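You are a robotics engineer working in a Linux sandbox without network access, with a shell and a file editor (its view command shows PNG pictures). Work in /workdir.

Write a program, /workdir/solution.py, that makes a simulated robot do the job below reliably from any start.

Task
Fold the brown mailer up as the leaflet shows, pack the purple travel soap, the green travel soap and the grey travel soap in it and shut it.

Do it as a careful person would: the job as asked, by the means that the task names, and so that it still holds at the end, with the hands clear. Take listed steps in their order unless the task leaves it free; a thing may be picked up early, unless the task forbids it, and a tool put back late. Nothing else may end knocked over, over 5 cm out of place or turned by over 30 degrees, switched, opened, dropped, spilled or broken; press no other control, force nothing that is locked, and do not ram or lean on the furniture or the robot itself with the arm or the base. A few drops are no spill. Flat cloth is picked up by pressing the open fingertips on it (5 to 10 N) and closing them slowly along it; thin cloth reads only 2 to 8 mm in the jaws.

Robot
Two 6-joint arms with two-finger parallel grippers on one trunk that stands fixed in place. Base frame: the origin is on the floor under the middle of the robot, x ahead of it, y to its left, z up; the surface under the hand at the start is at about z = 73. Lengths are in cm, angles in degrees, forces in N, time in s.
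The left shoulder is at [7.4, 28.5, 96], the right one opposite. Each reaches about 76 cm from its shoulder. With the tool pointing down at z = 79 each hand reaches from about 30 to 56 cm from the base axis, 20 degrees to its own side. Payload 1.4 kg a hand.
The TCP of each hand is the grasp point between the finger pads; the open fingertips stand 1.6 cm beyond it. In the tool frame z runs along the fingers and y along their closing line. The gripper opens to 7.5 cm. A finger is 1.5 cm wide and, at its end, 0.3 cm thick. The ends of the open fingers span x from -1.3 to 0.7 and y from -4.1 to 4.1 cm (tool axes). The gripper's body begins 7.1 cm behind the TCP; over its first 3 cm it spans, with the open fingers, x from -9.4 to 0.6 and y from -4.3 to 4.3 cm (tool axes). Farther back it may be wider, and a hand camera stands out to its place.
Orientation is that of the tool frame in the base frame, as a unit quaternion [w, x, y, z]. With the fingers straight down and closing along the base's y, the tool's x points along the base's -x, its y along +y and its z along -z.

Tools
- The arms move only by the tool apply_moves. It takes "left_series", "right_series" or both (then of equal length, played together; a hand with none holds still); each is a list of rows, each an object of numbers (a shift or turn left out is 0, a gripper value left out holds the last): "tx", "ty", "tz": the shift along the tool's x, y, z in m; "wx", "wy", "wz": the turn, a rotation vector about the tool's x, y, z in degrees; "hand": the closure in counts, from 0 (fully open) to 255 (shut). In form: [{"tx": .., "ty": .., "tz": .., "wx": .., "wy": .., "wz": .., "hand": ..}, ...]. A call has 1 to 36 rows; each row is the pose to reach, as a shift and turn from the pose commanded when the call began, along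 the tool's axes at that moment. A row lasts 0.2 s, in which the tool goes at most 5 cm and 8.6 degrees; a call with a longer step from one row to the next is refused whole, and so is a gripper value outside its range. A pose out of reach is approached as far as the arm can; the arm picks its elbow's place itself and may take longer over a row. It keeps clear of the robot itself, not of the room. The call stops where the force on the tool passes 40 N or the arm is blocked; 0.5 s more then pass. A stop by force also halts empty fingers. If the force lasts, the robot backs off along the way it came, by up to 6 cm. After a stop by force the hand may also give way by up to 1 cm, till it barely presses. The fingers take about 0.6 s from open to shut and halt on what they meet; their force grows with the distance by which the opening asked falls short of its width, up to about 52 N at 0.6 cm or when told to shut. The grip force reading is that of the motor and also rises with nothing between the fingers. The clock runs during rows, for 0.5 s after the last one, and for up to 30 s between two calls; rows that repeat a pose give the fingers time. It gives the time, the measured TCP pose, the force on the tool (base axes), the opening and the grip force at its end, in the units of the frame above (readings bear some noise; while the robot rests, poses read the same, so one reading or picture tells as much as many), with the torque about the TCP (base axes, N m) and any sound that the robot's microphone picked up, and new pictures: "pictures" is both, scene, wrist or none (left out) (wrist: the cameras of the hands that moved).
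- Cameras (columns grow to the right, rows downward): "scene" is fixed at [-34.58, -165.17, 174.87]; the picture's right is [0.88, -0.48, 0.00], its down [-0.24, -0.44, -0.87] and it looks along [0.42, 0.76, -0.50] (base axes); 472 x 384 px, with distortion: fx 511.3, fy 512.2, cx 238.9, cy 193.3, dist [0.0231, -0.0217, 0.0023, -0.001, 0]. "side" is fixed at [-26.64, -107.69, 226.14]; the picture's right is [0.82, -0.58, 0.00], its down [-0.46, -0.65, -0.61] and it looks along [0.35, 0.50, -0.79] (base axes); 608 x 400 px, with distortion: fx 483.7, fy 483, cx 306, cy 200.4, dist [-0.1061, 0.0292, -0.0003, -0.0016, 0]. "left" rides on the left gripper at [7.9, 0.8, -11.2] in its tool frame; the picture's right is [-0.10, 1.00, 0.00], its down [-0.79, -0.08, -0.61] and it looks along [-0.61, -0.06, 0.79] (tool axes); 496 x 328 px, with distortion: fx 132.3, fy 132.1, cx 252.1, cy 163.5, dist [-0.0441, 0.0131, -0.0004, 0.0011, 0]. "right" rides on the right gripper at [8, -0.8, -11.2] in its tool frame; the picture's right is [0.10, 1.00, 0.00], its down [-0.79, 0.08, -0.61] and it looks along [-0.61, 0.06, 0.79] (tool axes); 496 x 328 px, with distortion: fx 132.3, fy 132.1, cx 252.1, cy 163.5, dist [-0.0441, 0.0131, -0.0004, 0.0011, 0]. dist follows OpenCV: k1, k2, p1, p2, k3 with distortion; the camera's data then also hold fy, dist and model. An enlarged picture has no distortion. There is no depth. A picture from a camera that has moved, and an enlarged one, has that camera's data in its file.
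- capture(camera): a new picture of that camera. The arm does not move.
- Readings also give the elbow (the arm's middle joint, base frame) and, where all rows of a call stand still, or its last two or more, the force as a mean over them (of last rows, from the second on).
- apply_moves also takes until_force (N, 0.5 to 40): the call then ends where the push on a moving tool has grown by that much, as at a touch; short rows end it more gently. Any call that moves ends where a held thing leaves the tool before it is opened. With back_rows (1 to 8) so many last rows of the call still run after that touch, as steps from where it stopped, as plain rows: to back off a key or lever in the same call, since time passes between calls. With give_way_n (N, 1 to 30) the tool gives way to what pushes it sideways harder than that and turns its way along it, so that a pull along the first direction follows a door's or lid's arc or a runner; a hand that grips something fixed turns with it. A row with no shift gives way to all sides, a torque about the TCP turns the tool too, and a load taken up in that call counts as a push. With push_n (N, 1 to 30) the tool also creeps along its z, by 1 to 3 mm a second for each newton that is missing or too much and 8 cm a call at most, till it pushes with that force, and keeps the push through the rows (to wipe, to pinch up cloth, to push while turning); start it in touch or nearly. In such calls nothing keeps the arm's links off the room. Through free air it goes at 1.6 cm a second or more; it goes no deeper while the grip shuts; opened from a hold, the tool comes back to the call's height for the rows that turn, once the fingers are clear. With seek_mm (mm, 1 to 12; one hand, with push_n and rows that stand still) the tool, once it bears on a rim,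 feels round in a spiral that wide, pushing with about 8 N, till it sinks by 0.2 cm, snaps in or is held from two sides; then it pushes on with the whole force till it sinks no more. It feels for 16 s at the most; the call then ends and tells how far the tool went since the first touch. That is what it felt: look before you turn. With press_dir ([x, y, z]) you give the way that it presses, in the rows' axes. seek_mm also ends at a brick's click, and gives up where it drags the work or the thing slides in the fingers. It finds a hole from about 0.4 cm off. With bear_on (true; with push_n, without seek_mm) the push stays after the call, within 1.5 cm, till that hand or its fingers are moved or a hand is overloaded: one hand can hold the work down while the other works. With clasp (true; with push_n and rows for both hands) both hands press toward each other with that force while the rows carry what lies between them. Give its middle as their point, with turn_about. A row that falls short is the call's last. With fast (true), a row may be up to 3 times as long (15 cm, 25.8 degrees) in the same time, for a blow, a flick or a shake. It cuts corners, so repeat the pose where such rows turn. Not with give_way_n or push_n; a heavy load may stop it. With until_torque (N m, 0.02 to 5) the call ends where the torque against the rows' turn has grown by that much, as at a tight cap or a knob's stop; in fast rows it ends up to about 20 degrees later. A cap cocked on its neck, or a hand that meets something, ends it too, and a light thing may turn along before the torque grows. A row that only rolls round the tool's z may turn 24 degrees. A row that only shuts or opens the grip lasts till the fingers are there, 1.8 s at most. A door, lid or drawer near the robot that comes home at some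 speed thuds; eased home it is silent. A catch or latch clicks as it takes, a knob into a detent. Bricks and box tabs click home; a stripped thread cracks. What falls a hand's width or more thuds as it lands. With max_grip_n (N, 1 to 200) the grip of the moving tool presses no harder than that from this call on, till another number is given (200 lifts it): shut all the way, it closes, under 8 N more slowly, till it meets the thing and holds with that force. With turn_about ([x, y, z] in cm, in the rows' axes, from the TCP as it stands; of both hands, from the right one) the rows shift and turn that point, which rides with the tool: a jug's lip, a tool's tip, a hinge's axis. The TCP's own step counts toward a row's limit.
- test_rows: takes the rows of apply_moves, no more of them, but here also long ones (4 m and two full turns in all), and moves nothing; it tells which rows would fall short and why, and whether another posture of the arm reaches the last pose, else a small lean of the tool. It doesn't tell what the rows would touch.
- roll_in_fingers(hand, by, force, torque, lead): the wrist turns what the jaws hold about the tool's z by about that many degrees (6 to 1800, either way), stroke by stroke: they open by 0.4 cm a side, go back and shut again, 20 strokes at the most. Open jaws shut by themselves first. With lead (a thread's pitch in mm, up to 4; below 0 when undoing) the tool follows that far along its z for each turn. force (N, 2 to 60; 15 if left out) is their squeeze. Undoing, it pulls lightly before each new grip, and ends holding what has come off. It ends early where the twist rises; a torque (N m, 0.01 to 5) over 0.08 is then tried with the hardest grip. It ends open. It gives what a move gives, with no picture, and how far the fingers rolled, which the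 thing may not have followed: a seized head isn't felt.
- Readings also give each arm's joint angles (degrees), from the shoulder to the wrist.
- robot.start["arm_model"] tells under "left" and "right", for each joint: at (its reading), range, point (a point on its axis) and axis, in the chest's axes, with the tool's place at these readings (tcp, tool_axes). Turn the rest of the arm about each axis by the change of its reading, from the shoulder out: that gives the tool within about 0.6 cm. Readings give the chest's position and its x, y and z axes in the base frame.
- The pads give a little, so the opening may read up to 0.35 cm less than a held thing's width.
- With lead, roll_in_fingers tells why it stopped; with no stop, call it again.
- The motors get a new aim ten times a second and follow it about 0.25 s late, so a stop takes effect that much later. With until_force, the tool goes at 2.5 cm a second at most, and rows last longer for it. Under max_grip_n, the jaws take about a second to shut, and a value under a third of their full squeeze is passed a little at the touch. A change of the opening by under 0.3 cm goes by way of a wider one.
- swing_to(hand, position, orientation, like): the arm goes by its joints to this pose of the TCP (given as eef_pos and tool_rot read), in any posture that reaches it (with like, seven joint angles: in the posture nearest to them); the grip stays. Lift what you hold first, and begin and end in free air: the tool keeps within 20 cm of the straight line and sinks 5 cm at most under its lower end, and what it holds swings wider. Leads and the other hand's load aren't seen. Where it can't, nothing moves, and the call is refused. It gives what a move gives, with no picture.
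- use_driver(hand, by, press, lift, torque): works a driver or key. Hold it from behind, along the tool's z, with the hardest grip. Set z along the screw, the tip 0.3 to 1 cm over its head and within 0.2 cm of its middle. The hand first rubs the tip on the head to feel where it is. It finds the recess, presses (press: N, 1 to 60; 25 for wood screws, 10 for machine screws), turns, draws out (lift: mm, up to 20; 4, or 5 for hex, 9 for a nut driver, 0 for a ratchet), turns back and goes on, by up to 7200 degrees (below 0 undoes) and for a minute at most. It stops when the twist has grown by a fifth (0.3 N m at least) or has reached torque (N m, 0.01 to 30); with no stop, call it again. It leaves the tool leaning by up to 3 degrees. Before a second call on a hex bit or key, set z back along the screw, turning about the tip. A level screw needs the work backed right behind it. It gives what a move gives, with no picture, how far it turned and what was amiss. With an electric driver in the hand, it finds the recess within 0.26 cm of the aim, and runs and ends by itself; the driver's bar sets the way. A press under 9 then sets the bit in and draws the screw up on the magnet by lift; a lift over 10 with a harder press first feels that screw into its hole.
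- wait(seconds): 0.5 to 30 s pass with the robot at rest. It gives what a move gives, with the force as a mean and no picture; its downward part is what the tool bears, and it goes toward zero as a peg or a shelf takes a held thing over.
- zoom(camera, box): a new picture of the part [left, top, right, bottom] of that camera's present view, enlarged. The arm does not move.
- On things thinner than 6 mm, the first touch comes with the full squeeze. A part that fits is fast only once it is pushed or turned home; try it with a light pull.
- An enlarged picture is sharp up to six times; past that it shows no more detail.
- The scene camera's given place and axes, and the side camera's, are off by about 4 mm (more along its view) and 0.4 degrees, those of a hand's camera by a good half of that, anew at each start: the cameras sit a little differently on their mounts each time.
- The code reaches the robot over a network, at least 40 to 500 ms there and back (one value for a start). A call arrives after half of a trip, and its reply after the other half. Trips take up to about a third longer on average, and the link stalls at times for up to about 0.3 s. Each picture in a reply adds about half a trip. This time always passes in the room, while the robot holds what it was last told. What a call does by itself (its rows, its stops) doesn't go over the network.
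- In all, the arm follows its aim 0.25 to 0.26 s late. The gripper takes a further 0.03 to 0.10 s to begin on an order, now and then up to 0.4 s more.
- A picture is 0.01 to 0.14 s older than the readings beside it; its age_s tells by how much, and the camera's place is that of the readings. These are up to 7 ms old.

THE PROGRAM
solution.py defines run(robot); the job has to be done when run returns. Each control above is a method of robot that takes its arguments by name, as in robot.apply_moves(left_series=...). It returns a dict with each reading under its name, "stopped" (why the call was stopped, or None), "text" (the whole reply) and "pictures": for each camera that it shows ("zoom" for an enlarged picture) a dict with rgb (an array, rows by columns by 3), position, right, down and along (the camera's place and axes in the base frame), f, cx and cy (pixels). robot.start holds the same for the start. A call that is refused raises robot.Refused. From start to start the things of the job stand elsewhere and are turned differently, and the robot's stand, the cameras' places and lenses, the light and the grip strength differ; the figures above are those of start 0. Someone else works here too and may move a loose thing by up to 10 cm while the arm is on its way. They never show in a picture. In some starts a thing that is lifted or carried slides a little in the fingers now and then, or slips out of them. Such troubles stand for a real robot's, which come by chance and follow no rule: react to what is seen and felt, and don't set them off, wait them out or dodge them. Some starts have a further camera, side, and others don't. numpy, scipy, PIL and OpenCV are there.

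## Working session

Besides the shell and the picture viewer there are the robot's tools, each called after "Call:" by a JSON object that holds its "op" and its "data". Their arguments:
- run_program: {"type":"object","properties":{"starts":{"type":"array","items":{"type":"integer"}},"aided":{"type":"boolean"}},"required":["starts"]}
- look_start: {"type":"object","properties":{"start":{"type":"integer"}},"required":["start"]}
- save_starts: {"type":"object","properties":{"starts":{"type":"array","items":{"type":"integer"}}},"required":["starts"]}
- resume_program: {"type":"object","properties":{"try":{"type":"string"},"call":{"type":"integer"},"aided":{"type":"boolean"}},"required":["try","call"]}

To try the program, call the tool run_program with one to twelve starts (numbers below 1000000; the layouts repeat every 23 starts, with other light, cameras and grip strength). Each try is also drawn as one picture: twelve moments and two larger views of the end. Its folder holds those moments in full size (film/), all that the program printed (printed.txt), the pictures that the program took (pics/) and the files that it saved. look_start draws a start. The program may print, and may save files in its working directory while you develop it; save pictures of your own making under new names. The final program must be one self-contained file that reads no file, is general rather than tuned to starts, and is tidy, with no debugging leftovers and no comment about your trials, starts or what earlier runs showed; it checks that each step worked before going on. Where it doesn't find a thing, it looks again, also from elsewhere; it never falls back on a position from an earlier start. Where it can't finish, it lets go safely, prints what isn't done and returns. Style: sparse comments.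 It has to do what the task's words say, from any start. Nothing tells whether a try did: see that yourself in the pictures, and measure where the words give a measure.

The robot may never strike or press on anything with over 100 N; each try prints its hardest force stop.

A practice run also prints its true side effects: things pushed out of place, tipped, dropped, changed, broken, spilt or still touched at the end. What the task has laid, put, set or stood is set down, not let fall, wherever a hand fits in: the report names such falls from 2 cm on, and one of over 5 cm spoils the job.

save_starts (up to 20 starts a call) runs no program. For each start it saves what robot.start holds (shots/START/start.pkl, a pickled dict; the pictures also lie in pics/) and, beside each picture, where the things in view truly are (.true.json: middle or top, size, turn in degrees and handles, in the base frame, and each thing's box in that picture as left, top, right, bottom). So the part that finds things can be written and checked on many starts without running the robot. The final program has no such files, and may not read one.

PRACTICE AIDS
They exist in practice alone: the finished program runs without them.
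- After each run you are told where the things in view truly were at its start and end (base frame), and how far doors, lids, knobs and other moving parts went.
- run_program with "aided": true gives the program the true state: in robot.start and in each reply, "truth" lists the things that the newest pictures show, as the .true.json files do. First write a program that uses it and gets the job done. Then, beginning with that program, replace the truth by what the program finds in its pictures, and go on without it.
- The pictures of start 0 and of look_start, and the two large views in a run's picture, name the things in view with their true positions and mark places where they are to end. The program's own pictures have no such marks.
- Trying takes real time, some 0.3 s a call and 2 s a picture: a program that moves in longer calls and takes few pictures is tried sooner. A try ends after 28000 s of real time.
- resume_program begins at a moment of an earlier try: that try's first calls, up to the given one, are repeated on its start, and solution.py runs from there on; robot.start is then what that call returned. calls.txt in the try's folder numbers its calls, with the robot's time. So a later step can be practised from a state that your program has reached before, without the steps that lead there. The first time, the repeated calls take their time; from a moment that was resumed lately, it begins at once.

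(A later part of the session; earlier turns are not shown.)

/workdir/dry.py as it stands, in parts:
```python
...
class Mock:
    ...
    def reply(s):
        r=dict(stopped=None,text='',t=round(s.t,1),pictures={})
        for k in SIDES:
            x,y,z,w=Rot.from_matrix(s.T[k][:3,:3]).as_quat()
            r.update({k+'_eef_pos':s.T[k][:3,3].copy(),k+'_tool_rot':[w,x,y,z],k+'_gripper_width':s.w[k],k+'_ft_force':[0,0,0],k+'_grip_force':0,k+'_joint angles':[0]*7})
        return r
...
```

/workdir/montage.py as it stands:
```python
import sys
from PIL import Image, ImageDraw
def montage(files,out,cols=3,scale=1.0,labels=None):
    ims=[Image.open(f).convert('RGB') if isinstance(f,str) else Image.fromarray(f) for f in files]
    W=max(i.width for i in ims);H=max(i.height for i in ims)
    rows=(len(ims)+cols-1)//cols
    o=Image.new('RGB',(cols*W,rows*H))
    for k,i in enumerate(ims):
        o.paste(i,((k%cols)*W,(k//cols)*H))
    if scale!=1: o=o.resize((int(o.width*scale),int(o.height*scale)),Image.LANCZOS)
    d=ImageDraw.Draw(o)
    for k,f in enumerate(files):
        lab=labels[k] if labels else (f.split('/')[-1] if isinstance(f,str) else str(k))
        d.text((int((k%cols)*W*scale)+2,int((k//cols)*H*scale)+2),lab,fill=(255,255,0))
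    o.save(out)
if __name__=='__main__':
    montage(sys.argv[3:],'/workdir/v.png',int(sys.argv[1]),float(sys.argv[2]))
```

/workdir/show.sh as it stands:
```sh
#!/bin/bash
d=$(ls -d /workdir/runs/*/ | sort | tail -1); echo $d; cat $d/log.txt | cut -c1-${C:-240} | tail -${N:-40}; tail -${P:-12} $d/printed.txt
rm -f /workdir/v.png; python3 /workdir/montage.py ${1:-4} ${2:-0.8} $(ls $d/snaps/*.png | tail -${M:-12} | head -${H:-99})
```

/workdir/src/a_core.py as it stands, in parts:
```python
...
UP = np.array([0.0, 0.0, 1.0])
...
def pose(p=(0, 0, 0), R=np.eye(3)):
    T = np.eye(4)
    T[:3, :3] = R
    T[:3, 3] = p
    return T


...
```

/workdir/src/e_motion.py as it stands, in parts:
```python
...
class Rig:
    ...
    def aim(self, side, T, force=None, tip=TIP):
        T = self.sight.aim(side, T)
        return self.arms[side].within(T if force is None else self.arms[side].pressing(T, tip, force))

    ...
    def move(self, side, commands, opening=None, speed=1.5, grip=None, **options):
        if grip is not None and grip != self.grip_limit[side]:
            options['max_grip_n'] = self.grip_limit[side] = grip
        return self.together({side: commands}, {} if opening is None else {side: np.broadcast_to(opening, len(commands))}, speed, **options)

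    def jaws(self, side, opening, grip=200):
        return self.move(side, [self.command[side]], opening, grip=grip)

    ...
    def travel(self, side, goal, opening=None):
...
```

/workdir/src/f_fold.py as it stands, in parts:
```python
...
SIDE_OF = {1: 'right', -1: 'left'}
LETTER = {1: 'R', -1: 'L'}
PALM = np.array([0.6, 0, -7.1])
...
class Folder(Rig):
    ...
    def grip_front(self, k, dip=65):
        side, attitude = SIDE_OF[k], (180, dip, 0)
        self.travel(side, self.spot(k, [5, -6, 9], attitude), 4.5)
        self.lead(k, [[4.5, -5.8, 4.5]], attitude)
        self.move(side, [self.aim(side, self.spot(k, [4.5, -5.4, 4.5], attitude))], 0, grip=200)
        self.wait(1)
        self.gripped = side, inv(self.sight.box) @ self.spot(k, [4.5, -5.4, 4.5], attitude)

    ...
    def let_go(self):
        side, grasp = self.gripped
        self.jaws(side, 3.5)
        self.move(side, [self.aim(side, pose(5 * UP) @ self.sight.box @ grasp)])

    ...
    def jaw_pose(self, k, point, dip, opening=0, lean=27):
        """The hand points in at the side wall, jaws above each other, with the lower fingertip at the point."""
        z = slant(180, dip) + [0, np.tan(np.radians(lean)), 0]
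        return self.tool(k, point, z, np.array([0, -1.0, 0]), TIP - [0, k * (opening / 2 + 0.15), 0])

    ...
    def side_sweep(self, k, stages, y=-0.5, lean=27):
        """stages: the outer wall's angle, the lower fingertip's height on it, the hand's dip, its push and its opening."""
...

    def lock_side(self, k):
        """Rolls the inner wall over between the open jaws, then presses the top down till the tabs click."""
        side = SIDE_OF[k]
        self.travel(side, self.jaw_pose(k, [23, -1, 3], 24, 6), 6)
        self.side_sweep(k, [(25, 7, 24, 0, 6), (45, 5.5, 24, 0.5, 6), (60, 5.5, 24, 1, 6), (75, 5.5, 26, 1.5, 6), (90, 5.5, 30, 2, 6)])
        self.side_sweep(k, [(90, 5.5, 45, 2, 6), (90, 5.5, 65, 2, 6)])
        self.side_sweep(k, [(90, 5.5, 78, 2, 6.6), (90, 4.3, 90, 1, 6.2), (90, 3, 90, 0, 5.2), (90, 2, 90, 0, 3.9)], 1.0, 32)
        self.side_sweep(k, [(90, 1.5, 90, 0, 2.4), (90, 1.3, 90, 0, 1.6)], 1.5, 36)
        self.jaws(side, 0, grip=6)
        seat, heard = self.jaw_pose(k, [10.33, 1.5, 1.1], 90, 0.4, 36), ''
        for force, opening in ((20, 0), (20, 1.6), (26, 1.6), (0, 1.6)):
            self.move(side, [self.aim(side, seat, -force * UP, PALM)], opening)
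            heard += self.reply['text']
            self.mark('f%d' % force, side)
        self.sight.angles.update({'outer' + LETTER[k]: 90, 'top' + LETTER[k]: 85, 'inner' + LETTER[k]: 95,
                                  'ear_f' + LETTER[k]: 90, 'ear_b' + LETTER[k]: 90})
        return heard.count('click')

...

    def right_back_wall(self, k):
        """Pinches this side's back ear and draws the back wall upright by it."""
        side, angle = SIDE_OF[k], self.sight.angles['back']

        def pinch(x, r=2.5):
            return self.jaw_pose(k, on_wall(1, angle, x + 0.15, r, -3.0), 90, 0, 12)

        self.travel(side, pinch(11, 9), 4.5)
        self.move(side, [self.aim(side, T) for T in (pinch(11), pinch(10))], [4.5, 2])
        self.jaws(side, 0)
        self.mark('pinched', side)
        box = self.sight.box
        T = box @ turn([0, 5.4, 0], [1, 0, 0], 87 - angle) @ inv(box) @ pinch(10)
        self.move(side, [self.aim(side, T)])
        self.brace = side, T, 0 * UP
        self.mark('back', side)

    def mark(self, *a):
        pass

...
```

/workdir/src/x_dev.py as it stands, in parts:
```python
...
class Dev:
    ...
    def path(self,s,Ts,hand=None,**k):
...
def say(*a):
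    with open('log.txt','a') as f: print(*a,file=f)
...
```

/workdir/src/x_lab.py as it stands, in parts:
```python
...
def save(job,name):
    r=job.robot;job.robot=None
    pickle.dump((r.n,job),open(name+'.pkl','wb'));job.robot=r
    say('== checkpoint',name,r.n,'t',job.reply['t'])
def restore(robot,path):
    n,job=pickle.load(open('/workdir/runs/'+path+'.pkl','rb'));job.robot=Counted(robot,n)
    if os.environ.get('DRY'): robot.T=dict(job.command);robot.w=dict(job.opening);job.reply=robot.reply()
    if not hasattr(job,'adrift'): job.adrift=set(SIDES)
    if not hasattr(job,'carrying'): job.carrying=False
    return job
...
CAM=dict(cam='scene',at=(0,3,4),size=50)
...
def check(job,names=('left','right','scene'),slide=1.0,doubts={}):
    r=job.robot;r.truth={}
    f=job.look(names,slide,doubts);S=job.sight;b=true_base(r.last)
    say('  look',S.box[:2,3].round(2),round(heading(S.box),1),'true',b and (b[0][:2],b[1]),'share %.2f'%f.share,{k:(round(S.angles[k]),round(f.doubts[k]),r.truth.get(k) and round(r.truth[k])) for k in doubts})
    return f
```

Call:
{"op": "resume_program", "data": {"try": "059_start14", "call": 247, "aided": true}}

```text
start 14: the program ran to its end; ended at 644 s after 151 calls; force stops 1, the hardest at 40 N; side effects: parcel right side is still touched; parcel right inner is still touched; parcel left side is still touched; parcel left inner is still touched; picture: runs/071_start14/film.png
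truly, at the start (base frame, cm): brown mailer middle [46.9, -2.9, 73.1], turned -85.0 degrees; travel soap middle [42.4, 25.9, 73.9], turned 11.0 degrees; brown mailer inside top [47.3, -2.8, 73.3], turned -85.0 degrees; travel soap middle [54.5, 37.3, 73.9], turned 102.0 degrees; travel soap middle [49.8, -45.8, 73.9], turned -98.0 degrees; brown mailer left front ear middle [36.9, 8.7, 73.1], turned to -0.0 degrees (shut 90.0, open 0.0); brown mailer left wall top middle [45.2, 15.0, 73.1], turned to 0.0 degrees (shut 90.0, open 0.0); brown mailer left inner wall middle [44.9, 19.0, 73.1], turned to 0.0 degrees (shut 90.0, open 0.0); brown mailer left outer wall middle [45.6, 11.1, 73.1], turned to -0.0 degrees (shut 90.0, open 0.0); brown mailer front wall middle [37.9, -3.7, 73.1], turned to -0.0 degrees (shut 90.0, open 0.0); brown mailer right front ear middle [39.1, -16.0, 73.1], turned to -0.0 degrees (shut 90.0, open 0.0); brown mailer left back ear middle [54.6, 10.3, 73.1], turned to 0.0 degrees (shut 90.0, open 0.0); brown mailer right outer wall middle [48.1, -16.8, 73.1], turned to -0.0 degrees (shut 90.0, open 0.0); brown mailer right wall top middle [48.5, -20.8, 73.1], turned to 0.0 degrees (shut 90.0, open 0.0); brown mailer right inner wall middle [48.8, -24.7, 73.1], turned to 0.0 degrees (shut 90.0, open 0.0); brown mailer back wall middle [55.9, -2.0, 73.1], turned to -0.0 degrees (shut 90.0, open 0.0)
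truly, at the end (base frame, cm): brown mailer middle [42.0, -0.1, 73.2], turned -92.0 degrees; travel soap middle [42.0, 46.9, 73.9], turned 11.0 degrees; brown mailer inside top [42.4, -0.1, 73.3], turned -92.0 degrees; travel soap middle [54.5, 37.3, 73.9], turned 102.0 degrees; travel soap middle [49.8, -45.8, 73.9], turned -98.0 degrees; brown mailer left inner wall middle [42.3, 9.6, 77.1], turned to 112.9 degrees (shut 90.0, open 0.0); brown mailer left outer wall middle [42.3, 10.2, 76.8], turned to 90.2 degrees (shut 90.0, open 0.0); brown mailer right inner wall middle [41.7, -9.8, 77.2], turned to 114.3 degrees (shut 90.0, open 0.0); brown mailer right outer wall middle [41.7, -10.4, 76.8], turned to 90.1 degrees (shut 90.0, open 0.0); brown mailer left back ear middle [45.5, 9.8, 76.8], turned to 89.8 degrees (shut 90.0, open 0.0); brown mailer right back ear middle [44.9, -10.2, 76.8], turned to 89.7 degrees (shut 90.0, open 0.0); brown mailer right wall top middle [41.7, -10.1, 80.6], turned to 65.6 degrees (shut 90.0, open 0.0); brown mailer left wall top middle [42.3, 9.9, 80.6], turned to 67.1 degrees (shut 90.0, open 0.0); brown mailer left front ear middle [38.8, 10.0, 77.0], turned to 89.8 degrees (shut 90.0, open 0.0); brown mailer right front ear middle [38.1, -10.0, 77.0], turned to 89.7 degrees (shut 90.0, open 0.0); brown mailer right lid wing middle [48.9, -12.2, 85.4], turned to 1.2 degrees (shut 90.0, open 0.0)
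truly, parts that move: brown mailer left front ear turns from 90 (shut) to 0 (open) degrees: -0 at the start, -1.1 to 164.3 on the way, 89.8 at the end; brown mailer left wall top turns from 90 (shut) to 0 (open) degrees: 0 at the start, 0 to 72 on the way, 67.1 at the end; brown mailer left inner wall turns from 90 (shut) to 0 (open) degrees: 0 at the start, -0.1 to 112.9 on the way, 112.9 at the end; brown mailer left outer wall turns from 90 (shut) to 0 (open) degrees: -0 at the start, -0 to 90.4 on the way, 90.2 at the end; brown mailer front wall turns from 90 (shut) to 0 (open) degrees: -0 at the start, -0 to 89.9 on the way, 81.1 at the end; brown mailer right front ear turns from 90 (shut) to 0 (open) degrees: -0 at the start, -1.1 to 151.3 on the way, 89.7 at the end; brown mailer left back ear turns from 90 (shut) to 0 (open) degrees: 0 at the start, -1.2 to 132.8 on the way, 89.8 at the end; brown mailer right outer wall turns from 90 (shut) to 0 (open) degrees: -0 at the start, -0.2 to 90.4 on the way, 90.1 at the end
```

```bash
cd /workdir; sed -i 's/cat $d\/log.txt/grep -v "^      tip" $d\/log.txt/' show.sh; N=70 M=24 C=230 ./show.sh 6 0.5
```

```text
/workdir/runs/071_start14/
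# 253 ear peak ([41.4, -0.6], 73.1, -91.0, 0) {'ear_fL': 164, 'front': 89, 'ear_fR': -1, 'ear_bL': -1, 'back': 73, 'ear_bR': -1}
# 260 ear peak ([41.6, -1.1], 73.2, -93.0, 0) {'ear_bL': 133, 'front': 89, 'ear_fL': 94, 'ear_fR': -1, 'back': 72, 'wingL': 2, 'ear_bR': -1}
# 263 ears ([41.5, -1.1], 73.1, -92.0, 0) {'front': 89, 'ear_fR': -1, 'ear_bL': 76, 'ear_fL': 94, 'back': 73, 'wingL': 1, 'ear_bR': -1}
  look [41.6  -1.06] -92.4 true ([41.5, -1.1], -92.0) share 0.90 {'back': (74, 1, 73), 'lid': (-13, 1, -12), 'front': (84, 0, 84), 'ear_fL': (95, 4, 94), 'ear_bL': (71, 7, 76)}
  look [41.34 -0.14] -91.4 true ([41.4, -0.4], -91.0) share 0.91 {'back': (72, 1, 72), 'lid': (-12, 1, -12), 'front': (89, 0, 88)}
# 284 ear peak ([41.5, 0.2], 73.2, -91.0, 1) {'ear_fR': 151, 'ear_fL': 94, 'front': 88, 'ear_bR': -1, 'ear_bL': 76, 'outerL': 1, 'back': 72}
# 291 ear peak ([41.9, 0.9], 73.1, -88.0, 0) {'ear_bR': 118, 'ear_fL': 94, 'front': 88, 'ear_fR': 86, 'back': 70, 'wingR': 2, 'ear_bL': 76}
# 294 ears ([41.8, 0.9], 73.1, -88.0, 0) {'ear_fL': 94, 'front': 88, 'ear_bR': 66, 'ear_fR': 86, 'ear_bL': 76, 'back': 72, 'wingR': 1}
== checkpoint ears 294 t 512.4
# 297 tilt ([41.4, 0.7], 75.6, -90.0, 14) {'ear_fL': 94, 'front': 90, 'ear_bL': 75, 'outerL': 14, 'back': 72, 'ear_fR': 86, 'lid': -12}
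# 300 lowered ([41.3, 0.3], 73.1, -91.0, 0) {'innerR': 6, 'ear_fL': 94, 'front': 82, 'topR': 6, 'outerR': 12, 'ear_bL': 75, 'ear_fR': 86, 'back': 72, 'ear_bR': 66}
# 302 (90, 6, 27, 3, 0) ([41.5, 0.7], 73.1, -89.0, 0) {'outerR': 86, 'ear_fR': 89, 'ear_fL': 94, 'front': 82, 'ear_bR': 88, 'ear_bL': 75, 'wingR': 1, 'back': 67}
# 304 (35, 7, 23, 0, 0) ([41.5, 0.6], 73.2, -89.0, 0) {'ear_fL': 94, 'front': 82, 'outerR': 39, 'ear_fR': 87, 'ear_bR': 66, 'ear_bL': 75, 'back': 67}
  look [41.02  1.  ] -88.8 true ([40.9, 0.9], -89.0) share 0.90 {'back': (68, 1, None), 'lid': (-13, 1, None), 'front': (79, 0, 79), 'outerR': (39, 1, 39)}
== checkpoint outerR 311 t 537.1
  look [41.28 -0.01] -88.9 true ([41.2, 0.2], -89.0) share 0.87 {'back': (69, 1, 67), 'lid': (-14, 1, -12), 'front': (89, 0, 88)}
# 324 tilt ([41.3, -0.3], 76.0, -89.0, 16) {'front': 90, 'ear_fR': 86, 'outerR': 38, 'ear_bR': 66, 'back': 67, 'ear_fL': 94, 'lid': -12}
# 327 lowered ([41.2, 0.1], 73.2, -88.0, 0) {'innerL': 7, 'topL': 8, 'front': 81, 'ear_fR': 86, 'outerL': 13, 'outerR': 38, 'ear_fL': 94, 'ear_bR': 66, 'ear_bL': 75, 'back': 67}
# 329 (90, 6, 27, 3, 0) ([41.4, -0.5], 73.2, -90.0, 0) {'topL': 1, 'outerL': 89, 'ear_fL': 94, 'front': 82, 'ear_fR': 86, 'ear_bL': 89, 'outerR': 38, 'ear_bR': 66, 'wingL': 1}
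# 331 (35, 7, 23, 0, 0) ([41.4, -0.5], 73.1, -90.0, 0) {'topL': 1, 'front': 82, 'outerL': 43, 'ear_fR': 86, 'ear_fL': 94, 'ear_bL': 76, 'outerR': 38, 'ear_bR': 66, 'back': 67}
  look [41.16 -0.62] -90.6 true ([41.1, -0.5], -91.0) share 0.88 {'back': (68, 1, 67), 'lid': (-13, 1, None), 'front': (80, 0, 79), 'outerR': (39, 1, 38), 'outerL': (42, 1, 40)}
== checkpoint outerL 337 t 575.6
# 342 pinched ([41.8, -0.8], 73.2, -93.0, 0) {'ear_bR': 88, 'outerR': 37, 'ear_fR': 86, 'topL': 1, 'wingR': 1, 'back': 68, 'outerL': 39, 'front': 79}
# 344 back ([42.1, -0.6], 73.1, -92.0, 0) {'ear_bR': 88, 'outerR': 37, 'ear_fR': 86, 'topL': 1, 'wingR': 1, 'back': 86, 'outerL': 32, 'front': 79}
  look [42.2  -0.59] -92.3 true ([42.1, -0.6], -92.0) share 0.84 {'back': (87, 1, 86), 'lid': (-13, 2, None), 'front': (80, 1, 79), 'outerR': (38, 1, 37), 'outerL': (33, 1, 32)}
== checkpoint pinched 347 t 585.4
# 351 (90, 5.5, 30, 2, 6) ([41.7, -1.6], 73.3, -87.0, 1) {'topL': 19, 'ear_bR': 95, 'outerR': 37, 'outerL': 90, 'innerL': 11, 'ear_fR': 86, 'ear_fL': 94, 'ear_bL': 90, 'wingL': 1, 'wingR': 1}
# 353 (90, 5.5, 65, 2, 6) ([41.6, -1.7], 73.2, -87.0, 0) {'topL': 69, 'ear_bR': 95, 'innerL': 10, 'outerR': 37, 'outerL': 90, 'ear_fR': 86, 'ear_bL': 90, 'ear_fL': 94, 'wingL': 1, 'wingR': 1}
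# 355 (90, 2, 90, 0, 3.9) ([42.0, -1.3], 73.1, -90.0, 0) {'innerL': 76, 'ear_bR': 92, 'ear_bL': 90, 'outerL': 90, 'topL': 72, 'outerR': 37, 'ear_fR': 86, 'ear_fL': 93, 'back': 87, 'wingR': 1}
# 357 (90, 1.3, 90, 0, 1.6) ([42.2, -1.2], 73.1, -91.0, 0) {'ear_bL': 90, 'innerL': 103, 'outerL': 90, 'ear_bR': 91, 'topL': 69, 'outerR': 37, 'ear_fR': 86, 'ear_fL': 91, 'wingR': 1}
# 360 f20 ([42.2, -1.2], 73.2, -91.0, 0) {'ear_bL': 90, 'outerL': 90, 'innerL': 111, 'ear_bR': 90, 'topL': 69, 'outerR': 37, 'ear_fR': 86, 'ear_fL': 90, 'wingR': 1}
   ! 361 apply_moves stopped in row 1 (left hand): the force on the tool passed its limit at 40 N (the readings are from after the stop); the commanded pose is now the measured one ['stopped in row 1 (left hand): the force on the 
# 362 f20 ([42.3, -1.1], 73.2, -92.0, 0) {'outerL': 90, 'innerL': 107, 'ear_bL': 90, 'ear_bR': 90, 'outerR': 37, 'topL': 66, 'ear_fR': 86, 'ear_fL': 89, 'wingR': 1}
# 364 f26 ([42.2, -1.0], 73.2, -91.0, 0) {'outerL': 90, 'innerL': 104, 'ear_bL': 89, 'ear_bR': 90, 'outerR': 37, 'topL': 70, 'ear_fR': 86, 'ear_fL': 90, 'wingR': 1}
# 366 f0 ([42.2, -1.0], 73.1, -91.0, 0) {'outerL': 90, 'innerL': 103, 'ear_bL': 89, 'ear_bR': 90, 'outerR': 37, 'topL': 71, 'ear_fR': 86, 'ear_fL': 90, 'wingR': 1}
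0
  look [42.09 -0.76] -91.5 true ([41.9, -0.7], -91.0) share 0.89 {'back': (87, 1, None), 'lid': (-13, 2, None), 'front': (81, 1, None), 'outerR': (37, 1, 36)}
== checkpoint lockedL 373 t 613.4
# 378 (90, 5.5, 30, 2, 6) ([41.8, -0.2], 73.3, -92.0, 1) {'innerL': 112, 'outerL': 90, 'topR': 25, 'ear_bL': 90, 'topL': 68, 'ear_fL': 90, 'innerR': 12, 'outerR': 90, 'ear_fR': 90, 'ear_bR': 90, 'wingR': 1}
# 380 (90, 5.5, 65, 2, 6) ([41.8, -0.2], 73.2, -92.0, 1) {'innerL': 112, 'outerL': 90, 'topR': 68, 'ear_bL': 90, 'innerR': 12, 'topL': 68, 'ear_fL': 90, 'outerR': 90, 'ear_fR': 90, 'ear_bR': 90, 'wingR': 1}
# 382 (90, 2, 90, 0, 3.9) ([42.0, 0.0], 73.2, -92.0, 0) {'innerL': 112, 'outerL': 90, 'innerR': 77, 'outerR': 90, 'ear_bL': 90, 'ear_bR': 90, 'topR': 71, 'topL': 68, 'ear_fL': 90, 'ear_fR': 90, 'back': 87}
# 384 (90, 1.3, 90, 0, 1.6) ([42.0, 0.0], 73.2, -92.0, 0) {'innerL': 112, 'outerL': 90, 'innerR': 104, 'outerR': 90, 'ear_bR': 90, 'ear_bL': 90, 'topL': 68, 'topR': 70, 'ear_fL': 90, 'ear_fR': 90, 'wingL': -2}
# 387 f20 ([42.0, 0.0], 73.2, -92.0, 0) {'innerL': 113, 'outerL': 90, 'outerR': 90, 'innerR': 110, 'ear_bR': 90, 'ear_bL': 90, 'topL': 67, 'topR': 70, 'ear_fL': 90, 'ear_fR': 90, 'wingL': -2}
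# 389 f20 ([42.0, 0.0], 73.2, -92.0, 0) {'innerL': 113, 'outerL': 90, 'outerR': 90, 'innerR': 107, 'ear_bR': 90, 'ear_bL': 90, 'topL': 67, 'ear_fL': 90, 'ear_fR': 90, 'topR': 70, 'wingL': -1}
# 391 f26 ([42.0, 0.0], 73.2, -92.0, 0) {'innerL': 113, 'outerL': 90, 'outerR': 90, 'innerR': 107, 'ear_bR': 90, 'ear_bL': 90, 'topL': 67, 'ear_fL': 90, 'ear_fR': 90, 'topR': 70, 'wingL': -1}
# 393 f0 ([42.0, 0.0], 73.2, -92.0, 0) {'innerL': 113, 'outerL': 90, 'outerR': 90, 'innerR': 108, 'ear_bR': 90, 'ear_bL': 90, 'topL': 67, 'ear_fL': 90, 'ear_fR': 90, 'topR': 70, 'wingL': -1}
0
  look [42.1  -0.17] -91.9 true ([42.0, -0.1], -92.0) share 0.92 {'back': (85, 1, None), 'lid': (-11, 2, None), 'front': (82, 1, None)}
== checkpoint locked 398 t 643.8
```

View /workdir/v.png

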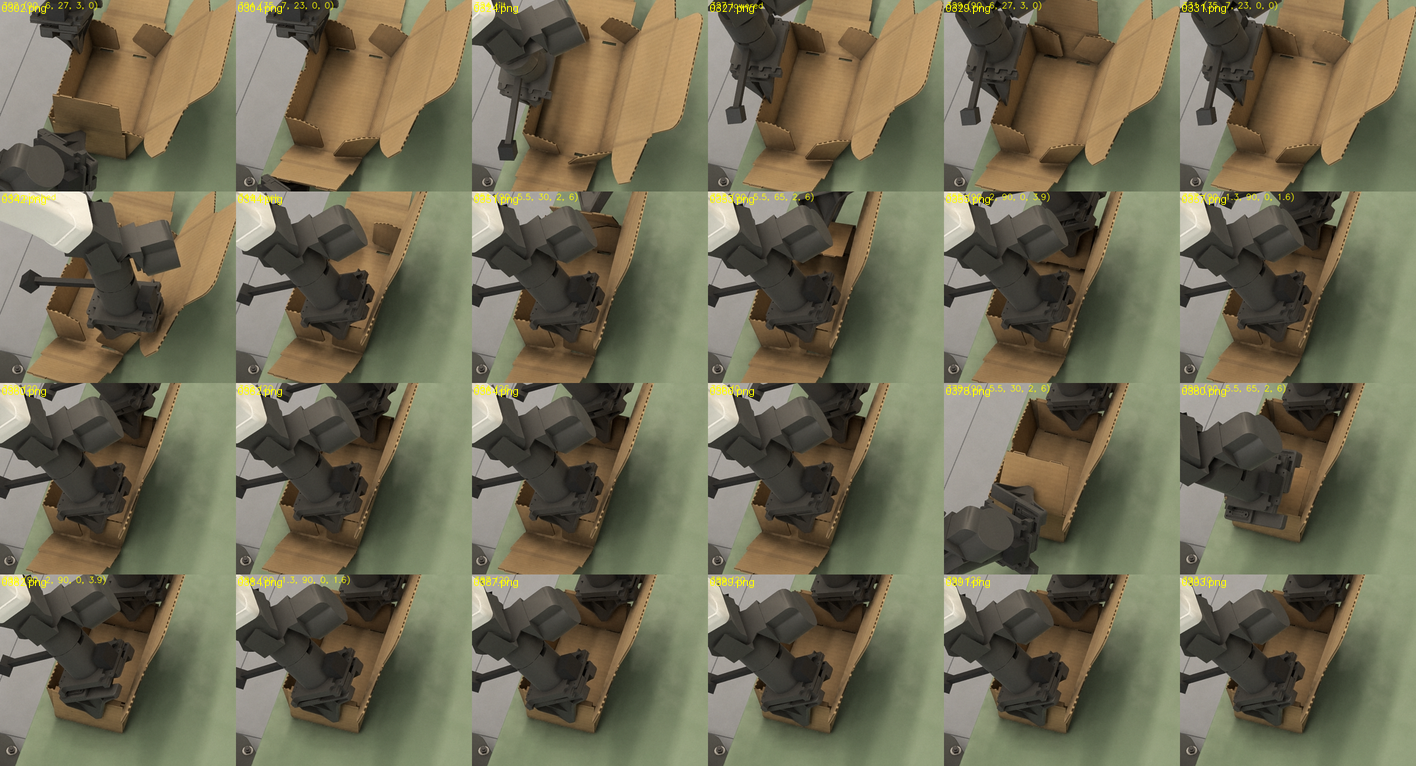

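```bash
cd /workdir; grep -A1 -E '^# (35[3-9]|36[0-6]|38[0-9]|39[0-3])' runs/071_start14/log.txt | grep -v '^--' | cut -c1-90; echo; for r in 066 067 068 069 070; do echo $r; tail -8 runs/${r}_start14/solution.py | cut -c1-220; grep -E -A1 '^#' runs/${r}_start14/log.txt | grep -v '^--' | sed -E "s/\(\[[^)]*\)//; s/'(outer.|ear_..|wing.|back|front)': [0-9-]+,? ?//g" | paste - - | cut -c1-150; done
```

```text
# 353 (90, 5.5, 65, 2, 6) ([41.6, -1.7], 73.2, -87.0, 0) {'topL': 69, 'ear_bR': 95, 'inner
      tip [-7.03 -0.39  7.48] F [ 0.9  0.4 -1.3] w 6.02
# 355 (90, 2, 90, 0, 3.9) ([42.0, -1.3], 73.1, -90.0, 0) {'innerL': 76, 'ear_bR': 92, 'ear
      tip [-7.94  1.81  3.24] F [ 0.4  1.1 -4.3] w 3.86
# 357 (90, 1.3, 90, 0, 1.6) ([42.2, -1.2], 73.1, -91.0, 0) {'ear_bL': 90, 'innerL': 103, '
      tip [-9.09  2.32  2.53] F [ 0.4  1.5 -4.6] w 1.63
# 360 f20 ([42.2, -1.2], 73.2, -91.0, 0) {'ear_bL': 90, 'outerL': 90, 'innerL': 111, 'ear_
      tip [-9.47  2.09  2.05] F [  0.4   5.9 -23.1] w 0.89
# 362 f20 ([42.3, -1.1], 73.2, -92.0, 0) {'outerL': 90, 'innerL': 107, 'ear_bL': 90, 'ear_
      tip [-9.19  2.4   2.04] F [0. 0. 0.] w 1.61
# 364 f26 ([42.2, -1.0], 73.2, -91.0, 0) {'outerL': 90, 'innerL': 104, 'ear_bL': 89, 'ear_
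      tip [-9.52  1.57  1.26] F [ -0.5   4.9 -23.4] w 1.58
# 366 f0 ([42.2, -1.0], 73.1, -91.0, 0) {'outerL': 90, 'innerL': 103, 'ear_bL': 89, 'ear_b
      tip [-9.29  2.17  1.81] F [-0.4  0.1 -1.8] w 1.61
# 380 (90, 5.5, 65, 2, 6) ([41.8, -0.2], 73.2, -92.0, 1) {'innerL': 112, 'outerL': 90, 'to
      tip [ 7.07 -0.22  7.57] F [-0.8 -0.1 -1.4] w 6.0
# 382 (90, 2, 90, 0, 3.9) ([42.0, 0.0], 73.2, -92.0, 0) {'innerL': 112, 'outerL': 90, 'inn
      tip [7.82 1.79 3.2 ] F [-0.1  1.  -4. ] w 3.86
# 384 (90, 1.3, 90, 0, 1.6) ([42.0, 0.0], 73.2, -92.0, 0) {'innerL': 112, 'outerL': 90, 'i
      tip [8.96 1.97 2.28] F [-0.2  2.1 -4.3] w 1.58
# 387 f20 ([42.0, 0.0], 73.2, -92.0, 0) {'innerL': 113, 'outerL': 90, 'outerR': 90, 'inner
      tip [9.4  1.72 1.8 ] F [ -0.1   5.9 -23.2] w 0.89
# 389 f20 ([42.0, 0.0], 73.2, -92.0, 0) {'innerL': 113, 'outerL': 90, 'outerR': 90, 'inner
      tip [9.45 1.54 1.45] F [  0.5   4.7 -20.6] w 1.58
# 391 f26 ([42.0, 0.0], 73.2, -92.0, 0) {'innerL': 113, 'outerL': 90, 'outerR': 90, 'inner
      tip [9.59 1.29 1.17] F [  0.6   5.6 -25.2] w 1.58
# 393 f0 ([42.0, 0.0], 73.2, -92.0, 0) {'innerL': 113, 'outerL': 90, 'outerR': 90, 'innerR
      tip [9.26 1.7  1.66] F [ 0.7  0.9 -2.3] w 1.58

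066
def run(robot):
    j=restore(robot,'065_start14/half');S=j.sight
    j.side_sweep(1,[(90,5.5,78,2,6.6),(90,4.3,90,1,6.2),(90,3,90,0,5.2),(90,2,90,0,3.9)],0.3)
    j.side_sweep(1,[(90,1.3,90,0,2.4)],0.3);closeup(j,'right','2.4',TIP,20)
    j.side_sweep(1,[(90,1,90,0,1.6)],0.3);closeup(j,'right','1.6',TIP,20)
    j.side_sweep(1,[(90,0.8,90,0,1.15)],0.3);closeup(j,'right','1.15',TIP,20)
    j.side_sweep(1,[(90,0.6,90,0,0.8)],0.3);closeup(j,'right','0.8',TIP,20)
    j.jaws('right',3);closeup(j,'right','3',TIP,20)
# 330 (90, 2, 90, 0, 3.9)  {'innerR': 76, 'topR': 72, }	      tip [8.53 0.86 3.12] F [-0.7  0.8 -4.1] w 3.91
# 332 (90, 1.3, 90, 0, 2.4)  {'innerR': 90, 'topR': 76, }	      tip [9.28 0.88 2.4 ] F [-0.7  0.7 -4. ] w 2.35
# 333 2.4 {'innerR': 90, 'topR': 76, } tip [9.28 0.88 2.4 ] F [-0.7  0.7 -4. ] w 2.35 1.6	# 335 (90, 1, 90, 0, 1.6)  {'innerR': 102, 'topR': 72, }
      tip [9.59 0.9  2.04] F [-0.5  1.1 -4. ] w 1.58	# 336 1.6 {'innerR': 102, 'topR': 72, } tip [9.59 0.9  2.04] F [-0.5  1.1 -4. ] w 1.58 0.9
# 338 (90, 0.8, 90, 0, 1.15)  {'innerR': 109, 'topR': 69, }	      tip [9.79 0.88 1.76] F [-0.4  0.3 -3.2] w 1.1
# 339 1.15 {'innerR': 109, 'topR': 69, } tip [9.79 0.88 1.76] F [-0.4  0.3 -3.2] w 1.1 0.8	# 341 (90, 0.6, 90, 0, 0.8)  {'innerR': 110, 'topR': 70, }
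      tip [9.9  0.91 1.73] F [-0.4  0.7 -4.1] w 0.84	# 342 0.8 {'innerR': 110, 'topR': 70, } tip [9.9  0.91 1.73] F [-0.4  0.7 -4.1] w 0.84 43.0
# 344 3 {'innerR': 105, 'topR': 66, } tip [9.96 0.69 1.28] F [-0.3  0.1 -2. ] w 2.95 0.2	
067
    j=restore(robot,'065_start14/half');S=j.sight
    j.side_sweep(1,[(90,5.5,78,2,6.6),(90,4.3,90,1,6.2),(90,3,90,0,5.2),(90,2,90,0,3.9)],1.0,32)
    j.side_sweep(1,[(90,1.5,90,0,2.4),(90,1.3,90,0,1.15)],1.7,38)
    for f in (8,18,28):
        j.move('right',[j.aim('right',j.jaw_pose(1,[10.63,1.7,1.1],90,1.15,38),-f*UP,np.array([0.6,0,-7.1]))]);j.mark('f%d'%f,'right');say(j.reply['right_ft_force'])
    j.jaws('right',0);j.mark('shut','right')
    j.jaws('right',3);j.mark('3','right')
    j.move('right',[j.aim('right',j.jaw_pose(1,[11.6,1.7,z],90,3,38)) for z in (1.5,9)]);j.mark('up','right')
# 330 (90, 2, 90, 0, 3.9)  {'innerR': 80, 'topR': 71, }	      tip [8.76 1.64 3.16] F [-1.2  1.5 -4.6] w 3.67
# 332 (90, 1.3, 90, 0, 1.15)  {'innerR': 109, 'topR': 69, }	      tip [9.92 2.05 2.21] F [-0.7  1.7 -4.2] w 1.15
# 334 f8  {'innerR': 109, 'topR': 69, }	      tip [9.94 1.89 1.8 ] F [ -0.6   3.9 -11.8] w 1.15
# 336 f18  {'innerR': 109, 'topR': 70, }	      tip [10.01  1.8   1.65] F [ -0.4   5.6 -20.3] w 1.15
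# 338 f28  {'innerR': 108, 'topR': 70, }	      tip [10.13  1.58  1.37] F [ -0.2   6.3 -24.9] w 1.15
# 340 shut  {'innerR': 111, 'topR': 69, }	      tip [9.85 2.02 1.95] F [0. 0. 0.] w 0.84
# 342 3  {'innerR': 100, 'topR': 65, }	      tip [9.61 2.08 2.04] F [ 0.2  0.2 -0.4] w 3.07
# 344 up  {'topR': 44, 'innerR': 75, }	      tip [10.18  0.73  7.71] F [ 0.4 -1.1  4.1] w 2.98
068
def run(robot):
    j=restore(robot,'063_start14/roof');S=j.sight
    j.travel('left',j.spot(-1,[13,0,9],(180,85,0)),7.5)
    check(j,doubts={'back':5,'front':8})
    rect(j,'left','slot',[-10,0,.3],[0,1,0],[-1,0,0],(10,4))
    j.travel('left',j.spot(-1,[26,0,4],(180,75,0)),7.5)
    check(j,doubts={'back':5,'front':8})
    rect(j,'left','tab',[-25.5,0,.3],[0,1,0],[-1,0,0],(10,4))
069
    j=restore(robot,'065_start14/half');S=j.sight
    j.side_sweep(1,[(90,5.5,78,2,6.6),(90,4.3,90,1,6.2),(90,3,90,0,5.2),(90,2,90,0,3.9)],1.0,32)
    j.side_sweep(1,[(90,1.5,90,0,2.4),(90,1.3,90,0,1.6)],1.5,36)
    j.jaws('right',0,grip=6);j.wait(1);j.mark('6N','right');say(j.robot.truth['topR'],j.robot.truth['innerR'],j.reply['right_grip_force'])
    for f in (8,16,24):
        j.move('right',[j.aim('right',j.jaw_pose(1,[10.33,1.5,1.1],90,0.4,36),-f*UP,np.array([0.6,0,-7.1]))]);j.mark('f%d'%f,'right');say(j.robot.truth['topR'],j.robot.truth['innerR'],j.reply['right_ft_force'])
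    j.move('right',[j.aim('right',j.jaw_pose(1,[10.33,1.5,1.3],90,0.4,36))])
    j.jaws('right',3);j.mark('3','right')
# 330 (90, 2, 90, 0, 3.9)  {'innerR': 78, 'topR': 70, }	      tip [8.49 1.55 3.18] F [-1.1  1.9 -5.3] w 3.84
# 332 (90, 1.3, 90, 0, 1.6)  {'innerR': 101, 'topR': 73, }	      tip [9.68 1.82 2.26] F [-0.7  1.8 -4.4] w 1.63
# 335 6N  {'innerR': 110, 'topR': 70, }	      tip [9.86 1.8  2.24] F [-0.9  1.6 -4.4] w 0.91
# 337 f8  {'innerR': 110, 'topR': 70, }	      tip [9.98 1.81 2.04] F [ -1.    4.4 -13.5] w 0.94
# 339 f16  {'innerR': 105, 'topR': 76, }	      tip [10.    1.74  1.52] F [ -0.3   3.8 -17.5] w 0.94
# 341 f24  {'innerR': 100, 'topR': 80, }	      tip [10.06  1.49  1.28] F [ -0.1   5.3 -24.4] w 0.94
# 344 3  {'innerR': 100, 'topR': 80, }	      tip [9.83 1.78 1.64] F [-0.3  0.3 -1.8] w 3.02
070
    def bear(f,w=None):
        j.move('right',[j.aim('right',j.jaw_pose(1,[10.33,1.5,1.1],90,0.4,36),-f*UP,np.array([0.6,0,-7.1]))],w);j.mark('f%d'%f,'right');say(j.robot.truth.get('topR'),j.robot.truth.get('innerR'),j.reply['right_ft_force'])
    bear(20);bear(20,1.6);bear(28,1.6);j.wait(3);bear(0,1.6)
    j.jaws('right',3);j.mark('3','right')
    j.jaws('left',3);j.move('left',[pose(8*UP)@j.command['left']]);j.mark('left free')
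    S.angles.update(outerR=90,topR=85,innerR=95,ear_bR=90,ear_fR=90,ear_bL=64)
    check(j,doubts={'back':5,'lid':5,'front':8})
    save(j,'lockedR')
# 330 (90, 2, 90, 0, 3.9)  {'innerR': 85, 'topR': 72, }	      tip [8.44 1.6  3.26] F [-0.8  1.4 -4.9] w 3.96
# 332 (90, 1.3, 90, 0, 1.6)  {'innerR': 105, 'topR': 69, }	      tip [9.66 1.84 2.12] F [-0.6  1.3 -3.5] w 1.58
# 335 f20  {'innerR': 102, 'topR': 78, }	      tip [10.06  1.64  1.4 ] F [ -0.2   4.4 -20.7] w 0.94
# 337 f20  {'innerR': 99, 'topR': 80, }	      tip [9.86 1.61 1.36] F [  0.1   4.3 -20.3] w 1.63
# 339 f28  {'innerR': 98, 'topR': 82, }	      tip [10.01  1.33  1.14] F [  0.3   4.9 -24.1] w 1.63
# 342 f0  {'innerR': 95, 'topR': 84, }	      tip [9.75 1.86 1.59] F [-0.1  0.3 -1.9] w 1.63
# 344 3  {'innerR': 95, 'topR': 84, }	      tip [9.73 1.86 1.58] F [-0.1  0.3 -1.9] w 3.02
# 347 left free  {'innerR': 95, 'topR': 84, }	  look [42.39  0.84] -85.5 true  share 0.90 {'back': (88, 1, 87), 'lid': (-13, 1, None), 'front': (85, 5
```

```bash
cd /workdir; python3 - <<'E'
p='src/f_fold.py';s=open(p).read()
a=s.index("    def lock_side(self, k):");b=s.index("    def right_back_wall")
s=s[:a]+'''    def roll_side(self, k):
        """Rolls the inner wall over between the open jaws, and keeps the double wall pinched."""
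        side = SIDE_OF[k]
        self.travel(side, self.jaw_pose(k, [23, -1, 3], 24, 6), 6)
        self.side_sweep(k, [(25, 7, 24, 0, 6), (45, 5.5, 24, 0.5, 6), (60, 5.5, 24, 1, 6), (75, 5.5, 26, 1.5, 6), (90, 5.5, 30, 2, 6),
                            (90, 5.5, 45, 2, 6), (90, 5.5, 65, 2, 6)])
        self.side_sweep(k, [(90, 5.5, 78, 2, 6.6), (90, 4.3, 90, 1, 6.2), (90, 3, 90, 0, 5.2), (90, 2, 90, 0, 3.9)], 1.0, 32)
        self.side_sweep(k, [(90, 1.5, 90, 0, 2.4), (90, 1.3, 90, 0, 1.6)], 1.5, 36)
        self.sight.angles.update({'outer' + LETTER[k]: 90, 'top' + LETTER[k]: 80, 'inner' + LETTER[k]: 100,
                                  'ear_f' + LETTER[k]: 90, 'ear_b' + LETTER[k]: 90})
        self.bear_on_side(k, 8, 1.6)
        self.bear_on_side(k, 8, 0, 8)

    def bear_on_side(self, k, force, opening, grip=None):
        side, seat = SIDE_OF[k], self.jaw_pose(k, [10.33, 1.5, 1.3], 90, 0.4, 36)
        self.move(side, [self.aim(side, seat, -force * UP, PALM)], opening, 0.6, grip)
        self.brace = side, seat, -force * UP
        self.clicks += self.reply['text'].count('click')
        self.mark('f%d %s' % (force, opening), side)

    def seat_side(self, k):
        """Presses the top down with the palm till both tabs click."""
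        self.clicks = 0
        for force in (16, 22, 26):
            self.bear_on_side(k, force, 0, 8)
            self.bear_on_side(k, force, 1.5)
            self.bear_on_side(k, 10, 1.5)
            self.bear_on_side(k, 10, 0, 12)
            if self.clicks >= 2:
                return True

'''+s[b:]
open(p,'w').write(s)
E
cat > solution.py <<'E'
import sys
sys.path.insert(0,'/workdir/src')
from x_lab import *
DRY=os.environ.get('DRY')
CAM.update(cam='scene',at=(0,2,5),size=34,keys=['front','back','topL','innerL','topR','innerR'])
W={'back':5,'lid':5,'front':8}
def run(robot):
    j=restore(robot,'071_start14/pinched');S=j.sight;j.clicks=0
    j.roll_side(-1)
    j.jaws('right',3);j.move('right',[pose(8*UP)@j.command['right']]);check(j,doubts={**W,'outerR':10})
    j.grip_front(1,78);j.mark('front')
    save(j,'rolledL')
    say(j.seat_side(-1))
    j.let_go();check(j,doubts={**W,'outerR':10})
    save(j,'lockedL')
    j.roll_side(1)
    say(j.seat_side(1));check(j,doubts=W)
    save(j,'locked')
E
python3 dry.py 14
cat > show.sh <<'E'
#!/bin/bash
d=$(ls -d /workdir/runs/*/ | sort | tail -1); echo $d; sed -e ':a;N;$!ba;s/\n      tip/ tip/g' $d/log.txt | sed -E "s/'//g; s/  +/ /g; s/: / /g" | cut -c1-${C:-220} | tail -${N:-40}; tail -${P:-12} $d/printed.txt
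rm -f /workdir/v.png; python3 /workdir/montage.py ${1:-4} ${2:-0.8} $(ls $d/snaps/*.png | tail -${M:-12} | head -${H:-99})
E
```

```text
== checkpoint rolledL 370 t 20.3
== checkpoint lockedL 399 t 30.7
== checkpoint locked 439 t 58.9
robot time 59 cpu 3
```

Call:
{"op": "resume_program", "data": {"try": "071_start14", "call": 347, "aided": true}}

```text
start 14: the program ran to its end; ended at 721 s after 84 calls; force stops 14, the hardest at 43 N; side effects: parcel right inner is still touched; parcel left side is still touched; parcel left inner is still touched; parcel left roll is still touched; picture: runs/072_start14/film.png
truly, at the start (base frame, cm): brown mailer middle [46.9, -2.9, 73.1], turned -85.0 degrees; travel soap middle [42.4, 25.9, 73.9], turned 11.0 degrees; brown mailer inside top [47.3, -2.8, 73.3], turned -85.0 degrees; travel soap middle [54.5, 37.3, 73.9], turned 102.0 degrees; travel soap middle [49.8, -45.8, 73.9], turned -98.0 degrees; brown mailer left front ear middle [36.9, 8.7, 73.1], turned to -0.0 degrees (shut 90.0, open 0.0); brown mailer left wall top middle [45.2, 15.0, 73.1], turned to 0.0 degrees (shut 90.0, open 0.0); brown mailer left inner wall middle [44.9, 19.0, 73.1], turned to 0.0 degrees (shut 90.0, open 0.0); brown mailer left outer wall middle [45.6, 11.1, 73.1], turned to -0.0 degrees (shut 90.0, open 0.0); brown mailer front wall middle [37.9, -3.7, 73.1], turned to -0.0 degrees (shut 90.0, open 0.0); brown mailer right front ear middle [39.1, -16.0, 73.1], turned to -0.0 degrees (shut 90.0, open 0.0); brown mailer left back ear middle [54.6, 10.3, 73.1], turned to 0.0 degrees (shut 90.0, open 0.0); brown mailer right outer wall middle [48.1, -16.8, 73.1], turned to -0.0 degrees (shut 90.0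, open 0.0); brown mailer right wall top middle [48.5, -20.8, 73.1], turned to 0.0 degrees (shut 90.0, open 0.0); brown mailer right inner wall middle [48.8, -24.7, 73.1], turned to 0.0 degrees (shut 90.0, open 0.0); brown mailer back wall middle [55.9, -2.0, 73.1], turned to -0.0 degrees (shut 90.0, open 0.0)
truly, at the end (base frame, cm): brown mailer middle [44.7, 1.0, 73.2], turned -82.0 degrees; travel soap middle [42.0, 46.9, 73.9], turned 11.0 degrees; brown mailer inside top [45.1, 1.0, 73.3], turned -82.0 degrees; travel soap middle [54.5, 37.3, 73.9], turned 102.0 degrees; travel soap middle [49.8, -45.8, 73.9], turned -98.0 degrees; brown mailer right inner wall middle [45.9, -7.7, 83.8], turned to -85.6 degrees (shut 90.0, open 0.0); brown mailer left outer wall middle [43.2, 11.2, 76.9], turned to 89.6 degrees (shut 90.0, open 0.0); brown mailer left inner wall middle [43.3, 10.6, 77.0], turned to 95.4 degrees (shut 90.0, open 0.0); brown mailer left back ear middle [46.5, 11.4, 76.9], turned to 89.5 degrees (shut 90.0, open 0.0); brown mailer right wall top middle [46.1, -8.9, 80.4], turned to 99.4 degrees (shut 90.0, open 0.0); brown mailer left front ear middle [40.2, 10.5, 76.8], turned to 89.5 degrees (shut 90.0, open 0.0); brown mailer left wall top middle [43.3, 10.9, 80.5], turned to 85.0 degrees (shut 90.0, open 0.0); brown mailer right lid wing middle [53.6, -9.8, 85.4], turned to 1.1 degrees (shut 90.0, open 0.0); brown mailer right outer wall middle [46.1, -9.2, 76.8], turned to 90.3 degrees (shut 90.0, open 0.0); brown mailer right back ear middle [49.3, -8.4, 76.8], turned to 89.9 degrees (shut 90.0, open 0.0); brown mailer right front ear middle [43.0, -9.3, 76.7], turned to 90.0 degrees (shut 90.0, open 0.0)
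truly, parts that move: brown mailer left front ear turns from 90 (shut) to 0 (open) degrees: -0 at the start, -1.1 to 164.3 on the way, 89.5 at the end; brown mailer left wall top turns from 90 (shut) to 0 (open) degrees: 0 at the start, 0 to 85.1 on the way, 85 at the end; brown mailer left inner wall turns from 90 (shut) to 0 (open) degrees: 0 at the start, -0.1 to 113.6 on the way, 95.4 at the end; brown mailer left outer wall turns from 90 (shut) to 0 (open) degrees: -0 at the start, -0 to 90.3 on the way, 89.6 at the end; brown mailer front wall turns from 90 (shut) to 0 (open) degrees: -0 at the start, -0 to 89.9 on the way, 88.6 at the end; brown mailer right front ear turns from 90 (shut) to 0 (open) degrees: -0 at the start, -1.1 to 151.3 on the way, 90 at the end; brown mailer left back ear turns from 90 (shut) to 0 (open) degrees: 0 at the start, -1.2 to 132.8 on the way, 89.5 at the end; brown mailer right outer wall turns from 90 (shut) to 0 (open) degrees: -0 at the start, -0 to 90.4 on the way, 90.3 at the end
```

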